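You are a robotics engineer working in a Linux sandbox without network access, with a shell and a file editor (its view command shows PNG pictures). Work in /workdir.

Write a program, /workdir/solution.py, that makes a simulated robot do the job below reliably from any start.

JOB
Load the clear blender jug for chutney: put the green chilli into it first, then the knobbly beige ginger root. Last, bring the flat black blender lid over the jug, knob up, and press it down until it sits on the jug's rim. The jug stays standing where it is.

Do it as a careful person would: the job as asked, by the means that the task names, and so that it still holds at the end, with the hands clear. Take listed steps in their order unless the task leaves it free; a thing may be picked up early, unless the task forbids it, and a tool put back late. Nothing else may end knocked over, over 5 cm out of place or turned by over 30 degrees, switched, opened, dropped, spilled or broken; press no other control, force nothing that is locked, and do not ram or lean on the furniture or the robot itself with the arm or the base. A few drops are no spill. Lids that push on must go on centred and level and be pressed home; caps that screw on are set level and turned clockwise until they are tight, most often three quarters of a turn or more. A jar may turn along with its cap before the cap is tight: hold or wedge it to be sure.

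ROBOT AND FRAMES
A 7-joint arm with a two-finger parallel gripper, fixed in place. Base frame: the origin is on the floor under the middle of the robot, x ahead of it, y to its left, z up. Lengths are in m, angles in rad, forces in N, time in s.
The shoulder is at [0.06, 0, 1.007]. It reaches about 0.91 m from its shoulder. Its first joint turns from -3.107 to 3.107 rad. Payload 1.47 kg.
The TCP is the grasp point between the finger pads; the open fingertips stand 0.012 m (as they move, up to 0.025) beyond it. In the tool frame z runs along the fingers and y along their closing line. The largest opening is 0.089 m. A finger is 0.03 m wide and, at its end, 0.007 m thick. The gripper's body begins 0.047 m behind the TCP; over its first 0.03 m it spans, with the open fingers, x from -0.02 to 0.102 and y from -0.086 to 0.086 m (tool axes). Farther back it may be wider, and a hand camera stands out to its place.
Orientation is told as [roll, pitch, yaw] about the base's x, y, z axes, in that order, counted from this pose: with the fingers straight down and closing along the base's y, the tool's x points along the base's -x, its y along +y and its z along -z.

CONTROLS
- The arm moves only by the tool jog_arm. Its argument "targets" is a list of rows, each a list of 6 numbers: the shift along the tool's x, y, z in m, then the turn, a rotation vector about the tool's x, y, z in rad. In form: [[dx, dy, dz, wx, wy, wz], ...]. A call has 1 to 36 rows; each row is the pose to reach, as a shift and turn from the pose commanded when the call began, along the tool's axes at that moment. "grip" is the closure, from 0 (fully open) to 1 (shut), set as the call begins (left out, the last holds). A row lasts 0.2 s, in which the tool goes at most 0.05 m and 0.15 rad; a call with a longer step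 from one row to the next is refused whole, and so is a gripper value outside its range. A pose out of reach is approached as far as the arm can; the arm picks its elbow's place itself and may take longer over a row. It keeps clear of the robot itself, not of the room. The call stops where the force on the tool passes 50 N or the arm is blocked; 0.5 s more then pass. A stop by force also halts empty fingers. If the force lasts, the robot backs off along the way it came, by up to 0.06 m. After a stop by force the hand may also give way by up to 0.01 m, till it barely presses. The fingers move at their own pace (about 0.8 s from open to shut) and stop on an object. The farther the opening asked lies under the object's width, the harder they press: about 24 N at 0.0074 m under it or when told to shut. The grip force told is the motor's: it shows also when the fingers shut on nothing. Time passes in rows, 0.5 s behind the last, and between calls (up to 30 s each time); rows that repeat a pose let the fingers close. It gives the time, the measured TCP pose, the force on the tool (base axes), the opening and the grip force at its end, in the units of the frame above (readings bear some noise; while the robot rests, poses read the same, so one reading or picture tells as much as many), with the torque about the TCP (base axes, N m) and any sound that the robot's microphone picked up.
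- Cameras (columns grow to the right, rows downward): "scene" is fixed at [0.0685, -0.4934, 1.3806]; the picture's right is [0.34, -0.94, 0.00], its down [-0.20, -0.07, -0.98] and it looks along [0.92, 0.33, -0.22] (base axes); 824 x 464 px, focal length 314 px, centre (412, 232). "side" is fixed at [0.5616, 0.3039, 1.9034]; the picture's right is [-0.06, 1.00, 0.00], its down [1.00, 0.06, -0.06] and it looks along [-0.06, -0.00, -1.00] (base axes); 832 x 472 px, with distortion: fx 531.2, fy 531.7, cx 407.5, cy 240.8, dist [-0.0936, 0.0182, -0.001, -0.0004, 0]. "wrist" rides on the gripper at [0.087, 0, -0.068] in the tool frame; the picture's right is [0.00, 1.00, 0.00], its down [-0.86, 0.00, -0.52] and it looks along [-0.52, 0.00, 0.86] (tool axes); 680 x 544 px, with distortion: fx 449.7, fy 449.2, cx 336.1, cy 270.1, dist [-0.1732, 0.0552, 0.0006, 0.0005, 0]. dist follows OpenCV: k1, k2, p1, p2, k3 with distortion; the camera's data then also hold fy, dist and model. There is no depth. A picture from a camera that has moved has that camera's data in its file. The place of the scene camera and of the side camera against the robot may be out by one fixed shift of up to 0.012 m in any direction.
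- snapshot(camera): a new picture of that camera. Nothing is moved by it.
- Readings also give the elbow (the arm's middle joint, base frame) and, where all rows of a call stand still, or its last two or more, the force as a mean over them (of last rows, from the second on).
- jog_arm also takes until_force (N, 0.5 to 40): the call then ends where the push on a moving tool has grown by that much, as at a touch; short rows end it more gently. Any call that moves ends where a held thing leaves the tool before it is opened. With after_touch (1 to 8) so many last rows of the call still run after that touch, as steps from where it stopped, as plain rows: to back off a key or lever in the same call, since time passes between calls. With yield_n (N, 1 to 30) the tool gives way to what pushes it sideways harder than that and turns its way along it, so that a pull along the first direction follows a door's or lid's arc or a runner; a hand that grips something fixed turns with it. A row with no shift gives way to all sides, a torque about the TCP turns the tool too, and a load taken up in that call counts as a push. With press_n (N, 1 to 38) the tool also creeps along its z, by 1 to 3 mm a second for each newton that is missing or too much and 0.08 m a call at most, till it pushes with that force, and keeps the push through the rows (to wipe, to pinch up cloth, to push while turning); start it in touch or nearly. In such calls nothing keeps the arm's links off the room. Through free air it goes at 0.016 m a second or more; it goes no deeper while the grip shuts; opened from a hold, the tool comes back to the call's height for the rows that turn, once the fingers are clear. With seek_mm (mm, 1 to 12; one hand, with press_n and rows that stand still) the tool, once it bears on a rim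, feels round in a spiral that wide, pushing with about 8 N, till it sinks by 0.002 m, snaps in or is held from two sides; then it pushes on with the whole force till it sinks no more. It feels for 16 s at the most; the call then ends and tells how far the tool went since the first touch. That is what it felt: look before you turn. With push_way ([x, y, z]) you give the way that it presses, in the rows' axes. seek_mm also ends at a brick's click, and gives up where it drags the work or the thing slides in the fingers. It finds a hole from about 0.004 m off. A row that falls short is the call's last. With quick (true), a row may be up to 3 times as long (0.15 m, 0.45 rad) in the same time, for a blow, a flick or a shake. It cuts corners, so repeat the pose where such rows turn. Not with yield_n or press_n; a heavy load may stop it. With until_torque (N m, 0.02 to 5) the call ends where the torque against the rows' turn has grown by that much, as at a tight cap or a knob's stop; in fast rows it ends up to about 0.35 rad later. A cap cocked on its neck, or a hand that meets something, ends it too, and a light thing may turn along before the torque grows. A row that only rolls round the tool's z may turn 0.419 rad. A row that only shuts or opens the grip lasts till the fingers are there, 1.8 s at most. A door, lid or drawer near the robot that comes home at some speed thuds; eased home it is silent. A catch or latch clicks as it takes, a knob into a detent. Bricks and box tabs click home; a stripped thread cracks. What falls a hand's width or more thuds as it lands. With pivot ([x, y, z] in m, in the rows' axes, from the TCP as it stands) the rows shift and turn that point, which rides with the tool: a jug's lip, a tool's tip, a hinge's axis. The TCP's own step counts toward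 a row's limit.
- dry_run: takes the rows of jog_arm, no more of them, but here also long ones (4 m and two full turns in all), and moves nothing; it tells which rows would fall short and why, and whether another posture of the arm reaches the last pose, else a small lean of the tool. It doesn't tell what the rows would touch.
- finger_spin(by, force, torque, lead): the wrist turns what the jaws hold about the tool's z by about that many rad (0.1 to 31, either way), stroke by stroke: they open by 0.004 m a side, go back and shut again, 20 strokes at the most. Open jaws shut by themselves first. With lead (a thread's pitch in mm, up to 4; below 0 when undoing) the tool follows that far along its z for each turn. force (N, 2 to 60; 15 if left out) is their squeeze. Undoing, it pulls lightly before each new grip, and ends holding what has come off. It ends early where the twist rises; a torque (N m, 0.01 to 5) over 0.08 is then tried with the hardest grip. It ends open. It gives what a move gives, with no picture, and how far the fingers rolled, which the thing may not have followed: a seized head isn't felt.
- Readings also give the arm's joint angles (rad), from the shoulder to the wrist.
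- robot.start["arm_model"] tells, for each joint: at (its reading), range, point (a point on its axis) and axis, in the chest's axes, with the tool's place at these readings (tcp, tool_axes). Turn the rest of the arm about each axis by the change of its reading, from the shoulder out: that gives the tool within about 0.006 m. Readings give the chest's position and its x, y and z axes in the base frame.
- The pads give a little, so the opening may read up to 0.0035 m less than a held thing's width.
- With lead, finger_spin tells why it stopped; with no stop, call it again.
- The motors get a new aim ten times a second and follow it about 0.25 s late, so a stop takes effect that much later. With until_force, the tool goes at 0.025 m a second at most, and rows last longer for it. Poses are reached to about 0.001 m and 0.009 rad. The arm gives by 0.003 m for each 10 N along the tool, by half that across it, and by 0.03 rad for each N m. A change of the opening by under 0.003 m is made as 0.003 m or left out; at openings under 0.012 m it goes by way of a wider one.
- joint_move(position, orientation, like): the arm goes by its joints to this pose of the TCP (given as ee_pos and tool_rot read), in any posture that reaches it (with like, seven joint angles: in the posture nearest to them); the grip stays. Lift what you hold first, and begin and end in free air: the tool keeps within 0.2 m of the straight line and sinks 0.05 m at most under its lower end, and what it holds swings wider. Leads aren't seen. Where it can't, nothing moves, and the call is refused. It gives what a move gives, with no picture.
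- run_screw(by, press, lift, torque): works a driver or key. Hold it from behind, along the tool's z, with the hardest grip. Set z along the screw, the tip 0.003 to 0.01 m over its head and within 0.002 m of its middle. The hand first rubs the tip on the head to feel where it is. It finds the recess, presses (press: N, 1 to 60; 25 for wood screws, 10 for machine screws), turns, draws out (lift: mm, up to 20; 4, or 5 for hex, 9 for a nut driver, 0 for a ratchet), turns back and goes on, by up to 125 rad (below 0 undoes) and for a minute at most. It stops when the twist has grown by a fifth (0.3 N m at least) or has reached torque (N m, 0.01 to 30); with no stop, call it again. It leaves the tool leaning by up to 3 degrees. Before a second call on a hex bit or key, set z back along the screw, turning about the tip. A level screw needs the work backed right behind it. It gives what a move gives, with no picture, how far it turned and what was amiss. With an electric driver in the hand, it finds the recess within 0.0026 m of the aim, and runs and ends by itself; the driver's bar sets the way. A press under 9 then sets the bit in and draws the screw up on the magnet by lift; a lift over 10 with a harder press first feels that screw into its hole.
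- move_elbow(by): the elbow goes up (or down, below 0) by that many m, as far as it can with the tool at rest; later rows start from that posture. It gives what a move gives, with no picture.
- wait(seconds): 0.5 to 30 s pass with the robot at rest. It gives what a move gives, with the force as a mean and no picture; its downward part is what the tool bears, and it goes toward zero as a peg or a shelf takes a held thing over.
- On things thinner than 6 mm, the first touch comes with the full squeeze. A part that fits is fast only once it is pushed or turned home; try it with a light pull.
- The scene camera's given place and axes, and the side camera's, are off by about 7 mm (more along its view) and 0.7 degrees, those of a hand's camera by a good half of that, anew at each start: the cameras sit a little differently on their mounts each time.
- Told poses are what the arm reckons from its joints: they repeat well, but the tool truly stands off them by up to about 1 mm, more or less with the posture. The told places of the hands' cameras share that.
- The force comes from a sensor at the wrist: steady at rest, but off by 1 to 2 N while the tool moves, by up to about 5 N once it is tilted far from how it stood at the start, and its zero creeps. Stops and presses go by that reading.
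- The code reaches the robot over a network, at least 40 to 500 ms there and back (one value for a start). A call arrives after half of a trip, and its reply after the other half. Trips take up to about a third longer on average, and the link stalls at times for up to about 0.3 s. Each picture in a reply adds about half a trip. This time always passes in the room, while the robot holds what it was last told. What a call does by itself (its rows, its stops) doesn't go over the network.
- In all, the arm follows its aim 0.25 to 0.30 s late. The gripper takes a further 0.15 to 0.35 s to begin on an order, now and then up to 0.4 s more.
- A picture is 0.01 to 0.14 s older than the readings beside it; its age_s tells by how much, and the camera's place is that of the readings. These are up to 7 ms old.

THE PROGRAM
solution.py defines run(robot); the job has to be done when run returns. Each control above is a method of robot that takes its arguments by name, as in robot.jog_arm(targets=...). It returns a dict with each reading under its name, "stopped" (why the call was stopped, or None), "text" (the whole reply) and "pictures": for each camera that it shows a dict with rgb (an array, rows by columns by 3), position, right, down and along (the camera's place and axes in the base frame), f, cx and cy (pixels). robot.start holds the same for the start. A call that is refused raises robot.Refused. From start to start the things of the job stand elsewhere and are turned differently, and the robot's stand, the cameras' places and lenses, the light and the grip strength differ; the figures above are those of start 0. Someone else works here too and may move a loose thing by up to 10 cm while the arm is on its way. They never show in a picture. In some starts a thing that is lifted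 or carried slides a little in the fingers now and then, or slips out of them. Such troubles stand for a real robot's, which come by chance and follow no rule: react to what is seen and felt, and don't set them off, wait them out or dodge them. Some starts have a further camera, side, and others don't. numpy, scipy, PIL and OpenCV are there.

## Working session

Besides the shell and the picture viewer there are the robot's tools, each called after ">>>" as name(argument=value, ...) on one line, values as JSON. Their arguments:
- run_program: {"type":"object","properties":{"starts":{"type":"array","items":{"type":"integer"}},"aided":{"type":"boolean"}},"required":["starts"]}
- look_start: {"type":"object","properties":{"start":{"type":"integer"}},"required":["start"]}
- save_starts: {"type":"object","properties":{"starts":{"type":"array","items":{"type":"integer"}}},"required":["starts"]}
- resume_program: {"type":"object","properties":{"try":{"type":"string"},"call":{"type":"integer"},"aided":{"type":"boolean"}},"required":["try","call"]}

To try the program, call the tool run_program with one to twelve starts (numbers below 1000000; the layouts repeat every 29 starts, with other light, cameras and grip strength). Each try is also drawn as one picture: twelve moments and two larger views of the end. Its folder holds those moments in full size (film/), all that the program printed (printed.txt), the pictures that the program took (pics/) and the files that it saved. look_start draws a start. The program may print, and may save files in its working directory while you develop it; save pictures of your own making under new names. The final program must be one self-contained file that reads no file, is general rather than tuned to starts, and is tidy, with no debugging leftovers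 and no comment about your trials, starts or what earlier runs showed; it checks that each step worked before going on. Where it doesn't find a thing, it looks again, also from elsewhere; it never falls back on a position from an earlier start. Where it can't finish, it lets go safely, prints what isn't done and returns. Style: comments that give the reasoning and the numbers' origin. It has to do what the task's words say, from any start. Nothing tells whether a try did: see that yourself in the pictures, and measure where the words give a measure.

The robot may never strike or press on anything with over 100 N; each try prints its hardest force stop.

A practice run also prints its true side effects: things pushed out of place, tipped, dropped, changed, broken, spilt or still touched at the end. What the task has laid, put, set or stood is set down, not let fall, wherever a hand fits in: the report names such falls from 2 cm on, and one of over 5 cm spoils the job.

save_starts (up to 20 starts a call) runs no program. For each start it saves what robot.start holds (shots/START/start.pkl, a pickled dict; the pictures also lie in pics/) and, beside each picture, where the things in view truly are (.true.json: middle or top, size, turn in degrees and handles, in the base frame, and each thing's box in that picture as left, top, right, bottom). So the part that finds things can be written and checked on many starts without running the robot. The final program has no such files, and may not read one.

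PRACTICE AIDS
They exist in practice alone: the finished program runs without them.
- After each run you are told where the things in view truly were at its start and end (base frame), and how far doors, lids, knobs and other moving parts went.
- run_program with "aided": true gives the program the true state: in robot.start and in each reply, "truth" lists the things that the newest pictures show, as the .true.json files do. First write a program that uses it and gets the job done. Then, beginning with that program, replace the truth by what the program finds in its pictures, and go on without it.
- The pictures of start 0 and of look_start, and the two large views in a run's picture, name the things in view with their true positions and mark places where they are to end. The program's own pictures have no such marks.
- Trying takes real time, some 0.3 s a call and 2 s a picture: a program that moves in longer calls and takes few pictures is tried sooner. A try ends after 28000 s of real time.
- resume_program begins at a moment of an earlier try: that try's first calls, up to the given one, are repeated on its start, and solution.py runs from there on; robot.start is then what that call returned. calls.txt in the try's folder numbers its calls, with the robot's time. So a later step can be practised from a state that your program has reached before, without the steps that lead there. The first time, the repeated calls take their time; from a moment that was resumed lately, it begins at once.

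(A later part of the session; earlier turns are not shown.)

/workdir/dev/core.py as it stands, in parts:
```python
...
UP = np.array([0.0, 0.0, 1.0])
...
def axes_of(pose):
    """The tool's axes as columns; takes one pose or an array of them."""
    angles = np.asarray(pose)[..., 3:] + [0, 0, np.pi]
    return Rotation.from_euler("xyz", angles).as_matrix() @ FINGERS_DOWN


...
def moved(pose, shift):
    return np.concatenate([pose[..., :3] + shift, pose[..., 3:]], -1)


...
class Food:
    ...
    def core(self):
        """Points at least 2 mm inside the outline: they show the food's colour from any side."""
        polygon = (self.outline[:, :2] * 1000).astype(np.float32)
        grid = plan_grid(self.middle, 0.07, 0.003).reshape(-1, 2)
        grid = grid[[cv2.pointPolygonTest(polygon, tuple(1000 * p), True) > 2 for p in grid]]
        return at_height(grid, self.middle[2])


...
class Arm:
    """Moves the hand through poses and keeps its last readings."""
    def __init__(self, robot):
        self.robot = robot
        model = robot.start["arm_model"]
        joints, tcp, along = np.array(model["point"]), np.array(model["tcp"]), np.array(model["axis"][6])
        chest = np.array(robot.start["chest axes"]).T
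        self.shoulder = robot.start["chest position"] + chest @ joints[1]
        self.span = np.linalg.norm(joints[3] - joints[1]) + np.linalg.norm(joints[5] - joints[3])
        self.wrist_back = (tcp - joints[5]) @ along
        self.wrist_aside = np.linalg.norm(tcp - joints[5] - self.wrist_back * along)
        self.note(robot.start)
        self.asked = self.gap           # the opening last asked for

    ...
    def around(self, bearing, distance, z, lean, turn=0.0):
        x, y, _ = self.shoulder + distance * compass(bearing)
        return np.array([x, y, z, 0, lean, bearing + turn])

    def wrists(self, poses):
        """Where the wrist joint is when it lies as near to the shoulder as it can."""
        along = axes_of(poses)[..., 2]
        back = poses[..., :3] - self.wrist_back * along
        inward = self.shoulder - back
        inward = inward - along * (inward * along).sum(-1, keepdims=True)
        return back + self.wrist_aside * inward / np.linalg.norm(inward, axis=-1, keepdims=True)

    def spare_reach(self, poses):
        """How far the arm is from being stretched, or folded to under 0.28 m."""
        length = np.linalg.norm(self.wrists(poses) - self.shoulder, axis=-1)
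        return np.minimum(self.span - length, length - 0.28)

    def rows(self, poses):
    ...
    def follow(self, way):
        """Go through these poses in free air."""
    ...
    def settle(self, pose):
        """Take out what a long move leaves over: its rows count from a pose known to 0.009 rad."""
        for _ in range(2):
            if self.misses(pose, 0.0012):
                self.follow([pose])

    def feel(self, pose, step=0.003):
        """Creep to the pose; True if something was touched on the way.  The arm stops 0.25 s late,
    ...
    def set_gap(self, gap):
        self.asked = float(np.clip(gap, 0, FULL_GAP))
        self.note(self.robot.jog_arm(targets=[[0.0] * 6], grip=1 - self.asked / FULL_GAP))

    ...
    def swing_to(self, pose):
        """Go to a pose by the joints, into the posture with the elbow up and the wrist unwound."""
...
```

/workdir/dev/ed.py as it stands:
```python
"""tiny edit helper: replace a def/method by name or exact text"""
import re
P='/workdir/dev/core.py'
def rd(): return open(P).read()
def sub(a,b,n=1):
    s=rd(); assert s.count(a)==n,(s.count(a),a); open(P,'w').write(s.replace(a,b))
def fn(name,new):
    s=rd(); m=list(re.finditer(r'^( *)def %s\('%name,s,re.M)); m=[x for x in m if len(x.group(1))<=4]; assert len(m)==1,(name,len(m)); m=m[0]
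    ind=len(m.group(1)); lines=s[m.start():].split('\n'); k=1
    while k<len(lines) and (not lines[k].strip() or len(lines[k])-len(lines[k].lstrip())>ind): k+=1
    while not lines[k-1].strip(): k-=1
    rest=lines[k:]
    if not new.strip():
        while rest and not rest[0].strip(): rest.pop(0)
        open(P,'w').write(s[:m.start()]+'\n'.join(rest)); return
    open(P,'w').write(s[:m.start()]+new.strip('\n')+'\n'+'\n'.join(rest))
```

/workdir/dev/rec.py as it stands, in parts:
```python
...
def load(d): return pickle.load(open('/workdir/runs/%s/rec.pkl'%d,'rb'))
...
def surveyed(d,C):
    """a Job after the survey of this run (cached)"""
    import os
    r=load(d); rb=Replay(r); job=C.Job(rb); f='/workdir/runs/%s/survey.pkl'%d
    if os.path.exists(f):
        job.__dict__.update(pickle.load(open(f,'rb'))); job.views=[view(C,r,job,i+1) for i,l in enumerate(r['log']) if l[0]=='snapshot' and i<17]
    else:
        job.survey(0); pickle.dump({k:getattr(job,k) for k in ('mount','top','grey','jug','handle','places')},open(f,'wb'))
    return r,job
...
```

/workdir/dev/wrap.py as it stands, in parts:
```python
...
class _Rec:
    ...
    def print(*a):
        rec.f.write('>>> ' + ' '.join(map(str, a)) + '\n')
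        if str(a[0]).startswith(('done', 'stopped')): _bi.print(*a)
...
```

View /workdir/runs/050_start109/film.png

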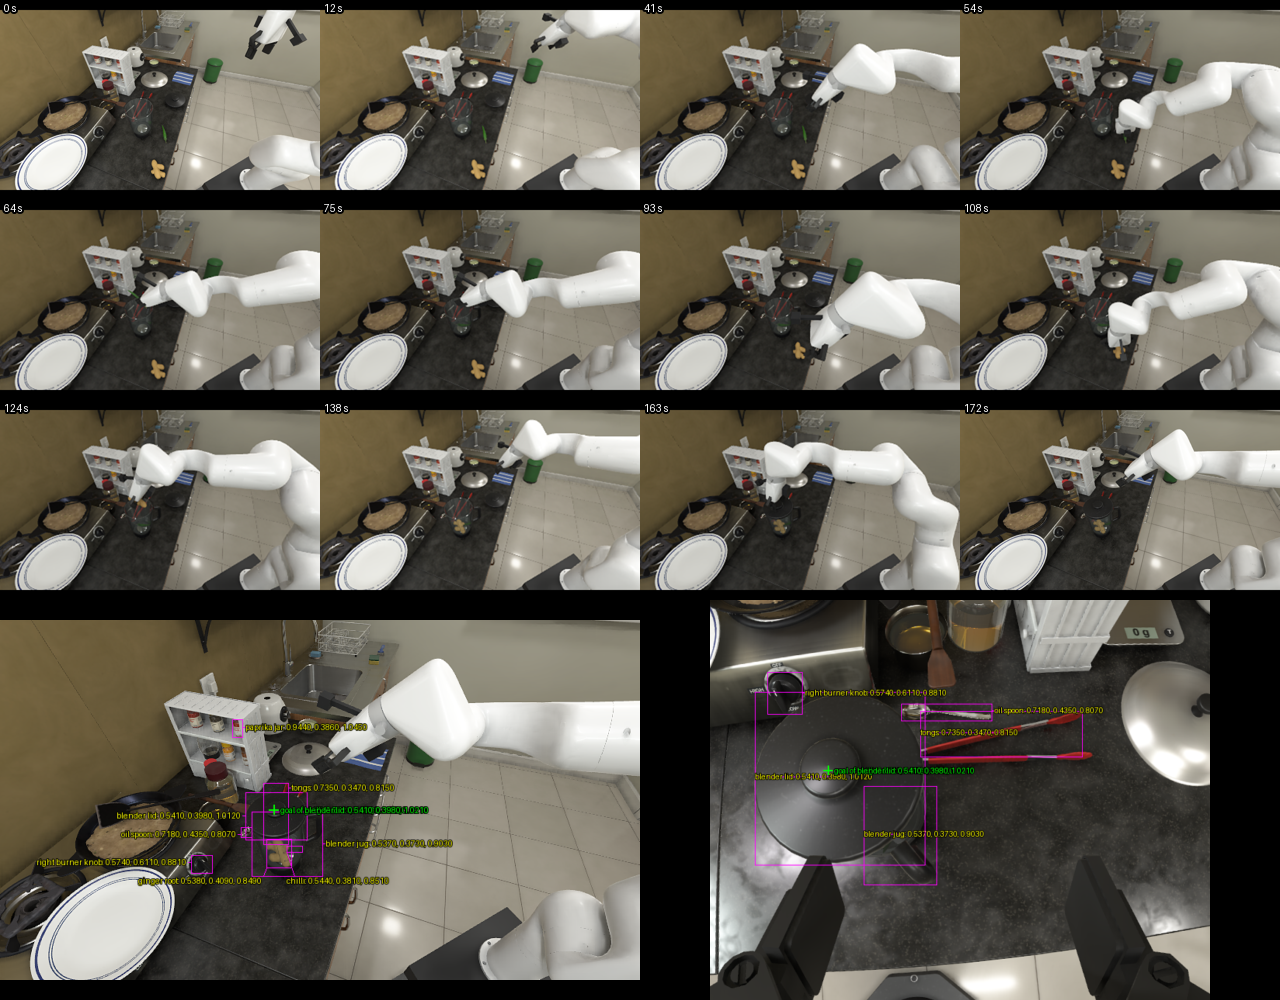

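```bash
cd /workdir && sed -n '/^18 /,/^38 /p' runs/050_start109/log.txt | cut -c1-290; cd dev; python - <<'E'
from rec import *
r=load('050_start109')
for n in (32,33,34,35,36,37):
    l=r['log'][n-1]; print(n,l[0],l[2]['text'][:900].replace('\n',' | ') if l[0]!='snapshot' else '')
print(np.round(r['log'][34][1]['targets'],4)); print(np.round(r['log'][36][1]['targets'],4))
E
```

```text
18 jog_ {'targets': 19} 40.7 [0.4237,0.2636,1.0994] [-0.002,0.485,-2.511] F[-0.5,-1.0,0.3] gap 0.0887 q[1.0,-0.5,-0.3,2.3,-0.2,0.9,0.2]   
19 snap   chi[0.462,0.29,0.81]/165.0/0 jug[0.555,0.379,0.903]/-45.0/0 gin[0.3,0.407,0.814]/175.0/0 lid[0.668,0.101,0.819]/-16.0/0
20 dry_ {'targets': 6} every row is in reach 
21 jog_ {'targets': 1,'grip': 0.5376135291111563} 45.3 [0.4237,0.2637,1.0995] [-0.002,0.485,-2.521] F[-0.4,-1.0,0.3] gap 0.0412 q[1.0,-0.5,-0.3,2.3,-0.2,0.9,0.2]   
22 jog_ {'targets': 11} 48.1 [0.4441,0.2946,0.8785] [0.0,0.159,2.868] F[0.0,0.0,0.1] gap 0.0412 q[0.9,0.1,-0.2,2.2,-0.2,0.7,1.1]   
23 snap   chi[0.462,0.29,0.81]/165.0/0 jug[0.555,0.379,0.903]/-45.0/0 gin[0.3,0.407,0.814]/175.0/0 lid[0.668,0.101,0.819]/-16.0/0
24 jog_ {'targets': 17,'until_force': 3.5} 52.3 [0.4499,0.2932,0.8284] [0.0,0.15,2.867] F[0.1,0.0,0.1] gap 0.0412 q[0.8,0.2,-0.2,2.2,-0.1,0.6,1.1]   
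25 snap   chi[0.462,0.29,0.81]/165.0/0 jug[0.555,0.379,0.903]/-45.0/0 gin[0.3,0.407,0.814]/175.0/0 lid[0.668,0.101,0.819]/-16.0/0
26 jog_ {'targets': 1,'grip': 0.7960404954032911} 53.8 [0.45,0.2933,0.8287] [-0.004,0.142,2.868] F[0.0,0.2,0.0] gap 0.0183 q[0.8,0.2,-0.2,2.2,-0.1,0.6,1.1]   
27 jog_ {'targets': 1,'grip': 0.8308719560774485} 55.1 [0.45,0.2933,0.8287] [-0.004,0.142,2.868] F[0.0,0.2,0.0] gap 0.0167 q[0.8,0.2,-0.2,2.2,-0.1,0.6,1.1]   
28 jog_ {'targets': 1,'grip': 0.8657034167516058} 56.9 [0.45,0.2933,0.8287] [-0.004,0.142,2.868] F[0.0,0.0,0.2] gap 0.0164 q[0.8,0.2,-0.2,2.2,-0.1,0.6,1.1]   
29 jog_ {'targets': 3} 58.2 [0.4434,0.2952,0.8787] [0.007,0.148,2.86] F[0.3,0.2,-0.2] gap 0.0164 q[0.9,0.1,-0.2,2.2,-0.2,0.8,1.1]   
30 dry_ {'targets': 9} every row is in reach 
31 dry_ {'targets': 12} every row is in reach 
32 jog_ {'targets': 23} 64.4 [0.518,0.3803,1.0758] [0.007,0.899,-2.443] F[-0.3,-1.3,0.3] gap 0.0167 q[0.6,-0.1,0.1,2.3,-0.0,0.1,0.0]   
33 jog_ {'targets': 2} 65.4 [0.5195,0.3798,1.0753] [0.002,0.887,-2.44] F[-0.7,-1.2,0.7] gap 0.0167 q[0.7,-0.1,0.0,2.2,0.1,0.1,-0.1]   
34 snap   chi[0.536,0.394,1.07]/-139.0/43 jug[0.555,0.379,0.903]/-45.0/0 gin[0.3,0.407,0.814]/175.0/0 lid[0.668,0.101,0.819]/-16.0/0
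35 jog_ {'targets': 17,'until_force': 3.5} 69.8 [0.5125,0.3862,1.0094] [0.005,0.893,-2.429] F[-5.7,4.7,0.8] gap 0.0167 q[0.7,0.0,0.0,2.3,0.1,-0.1,-0.1]   
36 jog_ {'targets': 1,'grip': 0.6359550561797753} 72.6 [0.5319,0.3598,1.0073] [0.021,0.888,-2.461] F[3.2,-6.1,-0.1] gap 0.0325 q[0.7,0.0,-0.0,2.3,0.0,-0.1,-0.0]   
37 jog_ {'targets': 3} 74.1 [0.5055,0.3975,1.0782] [-0.023,0.897,-2.442] F[-0.5,-1.4,0.2] gap 0.0325 q[0.5,-0.1,0.2,2.2,0.1,0.1,-0.0]   
38 jog_ {'targets': 2} 75.1 [0.5188,0.3795,1.0752] [-0.004,0.892,-2.445] F[-0.6,-1.2,0.5] gap 0.0325 q[0.5,-0.1,0.2,2.3,0.1,0.1,-0.1]   
32 jog_arm time: 64.4 | ee_pos: [0.518, 0.3803, 1.0758] | tool_rot: [0.007, 0.899, -2.443] | force: [-0.3, -1.3, 0.3] | torque: [0.1, 0.0, 0.08] | finger_gap: 0.0167 | grip_force: 10.6 | joint angles: [0.641, -0.077, 0.051, 2.258, -0.007, 0.061, 0.007] | elbow: [0.0818, 0.02, 1.3032] | joints allow a turn about the tool's z of: [4.014, -4.014] | chest position: [0.0001, 0.0, 1.007] | chest axes: [[1.0, 0.0, 0.0], [0.0, 1.0, 0.0], [0.0, 0.0, 1.0]]
33 jog_arm time: 65.4 | ee_pos: [0.5195, 0.3798, 1.0753] | tool_rot: [0.002, 0.887, -2.44] | force: [-0.7, -1.2, 0.7] | torque: [0.08, 0.0, 0.05] | finger_gap: 0.0167 | grip_force: 10.7 | joint angles: [0.667, -0.073, 0.03, 2.248, 0.059, 0.082, -0.061] | elbow: [0.083, 0.0199, 1.303] | joints allow a turn about the tool's z of: [3.84, -3.142] | chest position: [0.0001, 0.0, 1.007] | chest axes: [[1.0, 0.0, 0.0], [0.0, 1.0, 0.0], [0.0, 0.0, 1.0]]
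34 snapshot 
35 jog_arm time: 69.8 | ee_pos: [0.5125, 0.3862, 1.0094] | tool_rot: [0.005, 0.893, -2.429] | force: [-5.7, 4.7, 0.8] | torque: [-0.29, -0.3, -0.49] | finger_gap: 0.0167 | grip_force: 10.4 | joint angles: [0.668, 0.031, 0.045, 2.344, 0.059, -0.127, -0.058] | elbow: [0.1071, 0.04, 1.2982] | joints allow a turn about the tool's z of: [4.189, -4.189] | chest position: [-0.0005, 0.0007, 1.0072] | chest axes: [[1.0, 0.0001, 0.0006], [-0.0001, 1.0, -0.0008], [-0.0006, 0.0008, 1.0]]
36 jog_arm time: 72.6 | ee_pos: [0.5319, 0.3598, 1.0073] | tool_rot: [0.021, 0.888, -2.461] | force: [3.2, -6.1, -0.1] | mean force: [-1.47, 0.61, 0.61] | torque: [0.43, 0.2, 0.49] | finger_gap: 0.0325 | grip_force: 0.1 | joint angles: [0.665, 0.03, -0.007, 2.349, 0.033, -0.126, -0.047] | elbow: [0.1088, 0.038, 1.2981] | joints allow a turn about the tool's z of: [0.0, 0.0] | chest position: [0.0003, -0.0005, 1.0071] | chest axes: [[1.0, -0.0001, -0.0004], [0.0001, 1.0, 0.0005], [0.0004, -0.0005, 1.0]]
37 jog_arm time: 74.1 | ee_pos: [0.5055, 0.3975, 1.0782] | tool_rot: [-0.023, 0.897, -2.442] | force: [-0.5, -1.4, 0.2] | torque: [0.13, -0.03, 0.07] | finger_gap: 0.0325 | grip_force: 0.3 | joint angles: [0.485, -0.077, 0.25, 2.246, 0.086, 0.073, -0.049] | elbow: [0.079, 0.0249, 1.3029] | joints allow a turn about the tool's z of: [3.84, -3.142] | chest position: [-0.0001, 0.0, 1.0071] | chest axes: [[1.0, 0.0, 0.0], [0.0, 1.0, 0.0], [0.0, 0.0, 1.0]]
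[[-0.003  -0.      0.0024 -0.0002  0.0003  0.0003]
 [-0.006  -0.      0.0048 -0.0005  0.0006  0.0006]
 [-0.0091 -0.      0.0073 -0.0007  0.0009  0.0009]
 [-0.0121 -0.0001  0.0097 -0.0009  0.0012  0.0012]
 [-0.0151 -0.0001  0.0121 -0.0012  0.0015  0.0014]
 [-0.0181 -0.0001  0.0145 -0.0014  0.0018  0.0017]
 [-0.0211 -0.0001  0.0169 -0.0016  0.0021  0.002 ]
 [-0.0242 -0.0001  0.0194 -0.0019  0.0023  0.0023]
 [-0.0272 -0.0001  0.0218 -0.0021  0.0026  0.0026]
 [-0.0302 -0.0002  0.0242 -0.0024  0.0029  0.0029]
 [-0.0332 -0.0002  0.0266 -0.0026  0.0032  0.0032]
 [-0.0363 -0.0002  0.0291 -0.0028  0.0035  0.0034]
 [-0.0393 -0.0002  0.0315 -0.0031  0.0038  0.0037]
 [-0.0423 -0.0002  0.0339 -0.0033  0.0041  0.004 ]
 [-0.0453 -0.0002  0.0363 -0.0035  0.0044  0.0043]
 [-0.0483 -0.0002  0.0387 -0.0038  0.0047  0.0046]
 [-0.0514 -0.0003  0.0412 -0.004   0.005   0.0049]]
[[ 0.0272 -0.0113 -0.0208  0.0157  0.0021 -0.0041]
 [ 0.0544 -0.0226 -0.0416  0.0313  0.0041 -0.0083]
 [ 0.0544 -0.0226 -0.0416  0.0313  0.0041 -0.0083]]
```

```bash
cd /workdir/dev && cat > t24.py <<'E'
from rec import *
import os,re
rows=[]
for f in sorted(glob.glob('/workdir/runs/0[2-5]*/rec.pkl')):
    d=os.path.basename(os.path.dirname(f))
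    if d<'027': continue
    r=load(d)
    for i,(n,k,rep) in enumerate(r['log']):
        if isinstance(rep,str) or n in('snapshot','dry_run') or 'joint angles' not in rep: continue
        rows.append((d,i+1,n,'until_force' in k,'grip' in k,rep['ee_pos'],rep['tool_rot'],rep['joint angles'],rep['chest position'],rep['force'],rep['torque'],rep['elbow'],r['start']['arm_model'],r['start']['chest position'],r['start']['chest axes'],bool(rep['stopped'])))
pickle.dump(rows,open('calls.pkl','wb')); print(len(rows))
E
time python t24.py; cat > t25.py <<'E'
import pickle,numpy as np
R=pickle.load(open('calls.pkl','rb'))
q=np.array([r[7] for r in R]); ch=np.array([r[8] for r in R]); w=np.linalg.norm(ch[:,:2]-np.median(ch[:,:2],0),axis=1)
for lo,hi in ((-2,-.3),(-.3,-.2),(-.2,-.1),(-.1,0),(0,.1),(.1,.2),(.2,.3),(.3,.45),(.45,.7),(.7,1.2),(1.2,3)):
    m=(q[:,5]>=lo)&(q[:,5]<hi)
    if m.any(): print(lo,hi,m.sum(),'sway>0.3mm %.3f  >0.5mm %.3f'%((w[m]>3e-4).mean(),(w[m]>5e-4).mean()))
for k in np.argsort(-w)[:25]:
    r=R[k]; print(r[0],r[1],r[2][:4],'%.4f'%w[k],r[5],r[6],np.round(r[7],2),r[9],r[-1])
print(R[0][12])
E
python t25.py
```

```text
6615
-2 -0.3 14 sway>0.3mm 0.000  >0.5mm 0.000
-0.2 -0.1 23 sway>0.3mm 0.087  >0.5mm 0.087
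-0.1 0 11 sway>0.3mm 0.000  >0.5mm 0.000
0 0.1 96 sway>0.3mm 0.021  >0.5mm 0.000
0.1 0.2 60 sway>0.3mm 0.000  >0.5mm 0.000
0.2 0.3 26 sway>0.3mm 0.000  >0.5mm 0.000
0.3 0.45 195 sway>0.3mm 0.015  >0.5mm 0.000
0.45 0.7 569 sway>0.3mm 0.012  >0.5mm 0.000
0.7 1.2 4378 sway>0.3mm 0.011  >0.5mm 0.000
1.2 3 1243 sway>0.3mm 0.027  >0.5mm 0.003
050_start109 35 jog_ 0.0009 [0.5125, 0.3862, 1.0094] [0.005, 0.893, -2.429] [ 0.67  0.03  0.04  2.34  0.06 -0.13 -0.06] [-5.7, 4.7, 0.8] False
038_start84 86 jog_ 0.0006 [0.5005, 0.3405, 1.0444] [-0.01, 0.12, -2.487] [ 0.77  0.17 -0.13  1.65  0.04  1.21 -0.02] [-1.5, -2.0, 14.9] False
050_start109 36 jog_ 0.0006 [0.5319, 0.3598, 1.0073] [0.021, 0.888, -2.461] [ 0.66  0.03 -0.01  2.35  0.03 -0.13 -0.05] [3.2, -6.1, -0.1] False
050_start100 101 jog_ 0.0006 [0.5367, 0.3962, 1.0438] [0.004, 0.115, -2.449] [ 0.75  0.42 -0.08  1.31  0.03  1.31 -0.02] [-2.7, -2.7, 13.5] False
034_start20 141 jog_ 0.0005 [0.5391, 0.3264, 1.0446] [0.002, 0.108, -2.544] [ 0.61  0.26 -0.02  1.52  0.    1.25  0.  ] [-4.1, -3.0, 15.0] False
036_start64 80 jog_ 0.0005 [0.56, 0.2862, 1.0427] [-0.005, 0.108, -2.625] [ 0.49  0.25  0.04  1.54 -0.    1.24  0.01] [-4.0, -2.7, 15.3] False
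037_start76 79 jog_ 0.0005 [0.6078, 0.325, 1.0458] [0.003, 0.209, -2.606] [ 0.41  0.4   0.17  1.36 -0.08  1.18  0.04] [-3.8, -2.3, 14.0] False
038_start83 79 jog_ 0.0005 [0.4779, 0.3427, 1.0442] [-0.004, 0.112, -2.454] [ 0.45  0.12  0.25  1.71 -0.03  1.2   0.02] [-1.9, -1.0, 15.2] False
035_start58 116 jog_ 0.0005 [0.6067, 0.3952, 1.0455] [-0.007, 0.316, -2.52] [ 0.51  0.46  0.16  1.32 -0.08  1.06  0.04] [-3.6, -3.1, 13.7] False
035_start63 79 jog_ 0.0005 [0.4199, 0.4447, 1.0433] [0.003, 0.101, -2.253] [ 0.56  0.26  0.39  1.55 -0.11  1.26  0.07] [-2.2, -4.2, 14.0] False
036_start65 76 jog_ 0.0004 [0.5716, 0.3594, 1.044] [-0.003, 0.122, -2.532] [ 0.78  0.44 -0.23  1.28  0.11  1.31 -0.06] [-1.8, -1.4, 13.3] False
036_start67 81 jog_ 0.0004 [0.5728, 0.3597, 1.0445] [0.003, 0.112, -2.527] [ 0.37  0.47  0.35  1.25 -0.17  1.34  0.09] [-2.9, -2.2, 14.3] False
035_start62 78 jog_ 0.0004 [0.5355, 0.3239, 1.0477] [0.0, 0.103, -2.541] [ 0.57  0.25  0.03  1.52 -0.01  1.27  0.  ] [-2.9, -2.4, 14.0] False
035_start61 90 jog_ 0.0004 [0.4618, 0.3797, 1.0438] [-0.002, 0.114, -2.386] [ 0.54  0.17  0.24  1.65 -0.04  1.22  0.03] [-2.4, -2.3, 14.0] False
028_start25 83 jog_ 0.0004 [0.4781, 0.3421, 1.0439] [-0.009, 0.106, -2.459] [ 0.68  0.12  0.    1.7   0.01  1.21 -0.  ] [-2.2, -2.1, 13.9] False
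037_start72 81 jog_ 0.0004 [0.485, 0.4608, 1.0439] [0.002, 0.108, -2.313] [ 0.62  0.47  0.3   1.24 -0.14  1.34  0.08] [-2.7, -3.4, 14.0] False
035_start60 105 jog_ 0.0004 [0.5456, 0.4136, 1.0513] [-0.002, 0.211, -2.435] [ 0.45  0.42  0.34  1.34 -0.15  1.2   0.08] [-2.7, -2.6, 14.7] False
038_start84 44 jog_ 0.0004 [0.2282, 0.5658, 0.8722] [0.0, 0.003, -1.541] [ 1.    0.51  0.34  1.66 -0.19  1.   -0.2 ] [0.5, -0.6, 0.0] False
037_start75 112 jog_ 0.0004 [0.4971, 0.4587, 1.0466] [0.002, 0.208, -2.328] [ 0.65  0.39  0.21  1.37 -0.09  1.18  0.05] [-2.4, -3.1, 13.9] False
038_start81 89 jog_ 0.0004 [0.3929, 0.4565, 1.0465] [0.003, 0.115, -2.203] [ 0.9   0.2   0.05  1.59 -0.01  1.23  0.01] [-0.7, -1.5, 14.5] False
036_start68 100 jog_ 0.0004 [0.5362, 0.3276, 1.0447] [0.005, 0.113, -2.543] [ 0.76  0.26 -0.18  1.53  0.04  1.25 -0.02] [-3.8, -1.5, 15.0] False
048_start71 58 jog_ 0.0004 [0.7276, 0.2782, 0.8886] [-0.021, 0.14, 2.903] [ 0.46  0.94 -0.08  0.9  -0.    1.18  0.65] [2.8, -3.9, 25.0] False
048_start71 59 wait 0.0004 [0.7277, 0.2783, 0.8884] [-0.019, 0.14, 2.901] [ 0.46  0.94 -0.08  0.9  -0.    1.18  0.65] [2.9, -4.0, 24.9] False
035_start59 106 jog_ 0.0004 [0.6099, 0.3272, 1.0447] [-0.003, 0.211, -2.607] [ 0.41  0.41  0.16  1.35 -0.07  1.18  0.04] [-2.9, -2.2, 14.4] False
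038_start84 73 jog_ 0.0004 [0.6943, -0.0279, 1.1006] [0.002, 0.482, 3.098] [ 0.32  0.18 -0.4   1.63  0.1   0.86 -0.06] [0.3, -0.5, 0.0] False
{'at': [1.17932, -0.29985, 0.02409, 1.33396, 0.0082, 2.10696, -1.93644], 'range': [[-3.05433, 3.05433], [-2.02458, 2.05949], [-3.05433, 3.05433], [-0.05236, 3.15905], [-3.05433, 3.05433], [-1.65806, 3.10669], [-3.05433, 3.05433]], 'point': [[0.06, 0.0, 0.0], [0.06, 0.0, 0.0], [0.027, -0.08, 0.2799], [0.045, -0.0332, 0.2954], [0.1351, 0.2051, 0.5371], [0.1351, 0.2051, 0.5371], [0.1622, 0.2762, 0.4402]], 'axis': [[0.0, 0.0, 1.0], [-0.9244, 0.3815, 0.0], [-0.1127, -0.273, 0.9554], [-0.9329, 0.3602, -0.0071], [0.3062, 0.8031, 0.5112], [-0.9344, 0.3563, 0.0], [0.0001, 0.0004, -1.0]], 'slides': [False, False, False, False, False, False, False], 'tcp': [0.1622, 0.2762, 0.2904], 'tool_axes': [[-1.0, -0.0014, -0.0001], [-0.0014, 1.0, 0.0004], [0.0001, 0.0004, -1.0]]}
real	0m4.161s
user	0m1.452s
sys	0m2.031s
```

```bash
cd /workdir/dev && cat > e12.py <<'E'
from ed import *
sub('''        self.span = np.linalg.norm(joints[3] - joints[1]) + np.linalg.norm(joints[5] - joints[3])
''','''        self.upper, self.fore = np.linalg.norm(joints[3] - joints[1]), np.linalg.norm(joints[5] - joints[3])
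        # The forearm is cranked: its axis dips by this much under the line from elbow to wrist.
        self.crank = np.arccos((joints[5] - joints[3]) @ model["axis"][4] / self.fore)
''')
sub('''        return np.minimum(self.span - length, length - 0.28)
''','''        return np.minimum(self.upper + self.fore - length, length - 0.28)

    def wrist_bend(self, poses):
        """The angle between the forearm and the fingers, with the elbow up."""
        x, y, z = np.moveaxis(self.wrists(poses) - self.shoulder, -1, 0)
        out, length = np.hypot(x, y), np.sqrt(x * x + y * y + z * z)
        at_wrist = np.arccos(np.clip((self.fore ** 2 + length ** 2 - self.upper ** 2) / (2 * self.fore * length), -1, 1))
        rise = np.arctan2(z, out) - at_wrist - self.crank
        forearm = np.stack([np.cos(rise) * x / out, np.cos(rise) * y / out, np.sin(rise)], -1)
        return np.arccos(np.clip((forearm * axes_of(poses)[..., 2]).sum(-1), -1, 1))
''')
E
python e12.py; cat > t26.py <<'E'
from rec import *
C=core(); R=pickle.load(open('calls.pkl','rb')); out=[]
for r in R[::2]:
    class Rb: start={'arm_model':r[12],'chest position':r[13],'chest axes':r[14],'ee_pos':r[5],'tool_rot':r[6],'finger_gap':0}
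    a=C.Arm(Rb); out.append((abs(r[7][5]),a.wrist_bend(a.pose),abs(r[7][2])))
o=np.array(out); e=o[:,1]-o[:,0]
for lo,hi in ((0,.15),(.15,.3),(.3,.5),(.5,.8),(.8,3)):
    m=(o[:,0]>=lo)&(o[:,0]<hi); print(lo,hi,m.sum(),np.round(np.percentile(e[m],[0,5,50,95,100]),2))
E
python t26.py
cat > hook_sway.py <<'E'

def run(robot):
    arm = Arm(robot)
    arm.set_gap(0.017)
    for turn in (0, 0.7, 0.45):
        for dist in (0.57, 0.585, 0.595, 0.605, 0.62):
            errs = []
            arm.swing_to(arm.around(0.15, 0.45, 1.12, 0.2, 0.5))
            for rep in range(3):
                up = arm.around(0.05, dist, 1.075, 0.9, turn); down = moved(up, -0.067 * UP)
                arm.follow([up]); arm.settle(up); arm.feel(down, step=0.004)
                e1 = np.linalg.norm((arm.pose - down)[:3]); q = arm.reply["joint angles"]; t = np.linalg.norm(arm.reply["torque"])
                arm.set_gap(0.033); e2 = np.linalg.norm((arm.pose - down)[:3]); arm.follow([up]); arm.set_gap(0.017)
                errs.append("%.1f/%.1f t%.2f" % (1000 * e1, 1000 * e2, t))
            print("turn %.2f dist %.3f q2 %.2f q5 %.2f q6 %.2f est %.2f" % (turn, dist, q[1], q[4], q[5], arm.wrist_bend(down)), errs)
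    arm.follow([arm.around(0.15, 0.45, 1.2, 0.2, 0)])
E
cd ..; cat dev/core.py dev/hook_sway.py > solution.py
```

```text
0 0.15 74 [-0.03 -0.01  0.    0.25  0.41]
0.15 0.3 32 [-0.09 -0.07  0.    0.12  0.15]
0.3 0.5 132 [-0.16 -0.04 -0.    0.15  0.23]
0.5 0.8 666 [-0.14 -0.04  0.    0.03  0.05]
0.8 3 2404 [-0.26 -0.04 -0.    0.    0.08]
```

>>> run_program(starts=[109], aided=true)

```text
start 109: the program ran to its end; ended at 467 s after 245 calls; force stops 0; side effects: none; picture: runs/051_start109/film.png
truly, at the start (base frame, m): chilli middle [0.462, 0.29, 0.81], turned 165.0 degrees; blender jug middle [0.555, 0.379, 0.903], turned -45.0 degrees; ginger root middle [0.3, 0.407, 0.814], turned 175.0 degrees; blender lid middle [0.668, 0.101, 0.819], turned -16.0 degrees
truly, at the end (base frame, m): chilli middle [0.462, 0.29, 0.81], turned 165.0 degrees; blender jug middle [0.555, 0.379, 0.903], turned -45.0 degrees; ginger root middle [0.3, 0.407, 0.814], turned 175.0 degrees; blender lid middle [0.668, 0.101, 0.819], turned -16.0 degrees
truly, parts that move: top right drawers drawer slides from 0 (shut) to 475 (open) mm: 0 at the start, 0 to 0 on the way, 0 at the end
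turn 0.00 dist 0.570 q2 -0.04 q5 -0.09 q6 -0.16 est 0.16 ['0.5/0.6 t0.09', '0.8/0.7 t0.08', '0.6/0.8 t0.11']
turn 0.00 dist 0.585 q2 0.00 q5 0.02 q6 -0.14 est 0.15 ['0.5/0.6 t0.06', '0.4/0.3 t0.07', '0.8/0.8 t0.08']
turn 0.00 dist 0.595 q2 0.04 q5 0.07 q6 -0.14 est 0.14 ['0.7/0.7 t0.05', '0.8/1.1 t0.09', '0.4/0.6 t0.07']
turn 0.00 dist 0.605 q2 0.07 q5 0.19 q6 -0.14 est 0.14 ['1.1/1.2 t0.06', '0.9/0.7 t0.10', '1.0/0.8 t0.06']
turn 0.00 dist 0.620 q2 0.11 q5 0.03 q6 -0.13 est 0.13 ['0.7/0.6 t0.06', '1.1/0.9 t0.05', '0.7/0.6 t0.07']
turn 0.70 dist 0.570 q2 0.02 q5 1.21 q6 0.70 est 0.72 ['0.6/0.7 t0.10', '1.0/0.9 t0.11', '0.6/0.6 t0.12']
turn 0.70 dist 0.585 q2 0.08 q5 1.23 q6 0.72 est 0.72 ['0.5/0.6 t0.09', '0.3/0.4 t0.12', '0.8/0.8 t0.09']
turn 0.70 dist 0.595 q2 0.11 q5 1.23 q6 0.73 est 0.72 ['0.6/0.5 t0.07', '0.5/0.5 t0.10', '0.5/0.6 t0.06']
turn 0.70 dist 0.605 q2 0.15 q5 1.25 q6 0.75 est 0.71 ['0.5/0.4 t0.13', '1.0/1.0 t0.08', '0.7/0.4 t0.13']
turn 0.70 dist 0.620 q2 0.19 q5 1.25 q6 0.76 est 0.71 ['1.0/0.7 t0.10', '0.3/0.3 t0.14', '0.5/0.5 t0.12']
turn 0.45 dist 0.570 q2 -0.04 q5 1.29 q6 0.37 est 0.47 ['0.6/0.5 t0.13', '0.7/0.7 t0.07', '1.1/1.1 t0.09']
turn 0.45 dist 0.585 q2 0.02 q5 1.31 q6 0.41 est 0.47 ['0.4/0.4 t0.13', '0.7/0.7 t0.14', '0.4/0.7 t0.14']
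turn 0.45 dist 0.595 q2 0.05 q5 1.31 q6 0.41 est 0.46 ['1.3/0.7 t0.15', '1.1/0.5 t0.15', '0.4/0.4 t0.13']
turn 0.45 dist 0.605 q2 0.08 q5 1.31 q6 0.43 est 0.46 ['0.8/0.8 t0.11', '0.6/0.4 t0.11', '0.1/0.2 t0.13']
turn 0.45 dist 0.620 q2 0.13 q5 1.32 q6 0.43 est 0.46 ['0.9/0.8 t0.13', '0.3/0.9 t0.16', '1.3/0.2 t0.14']
```

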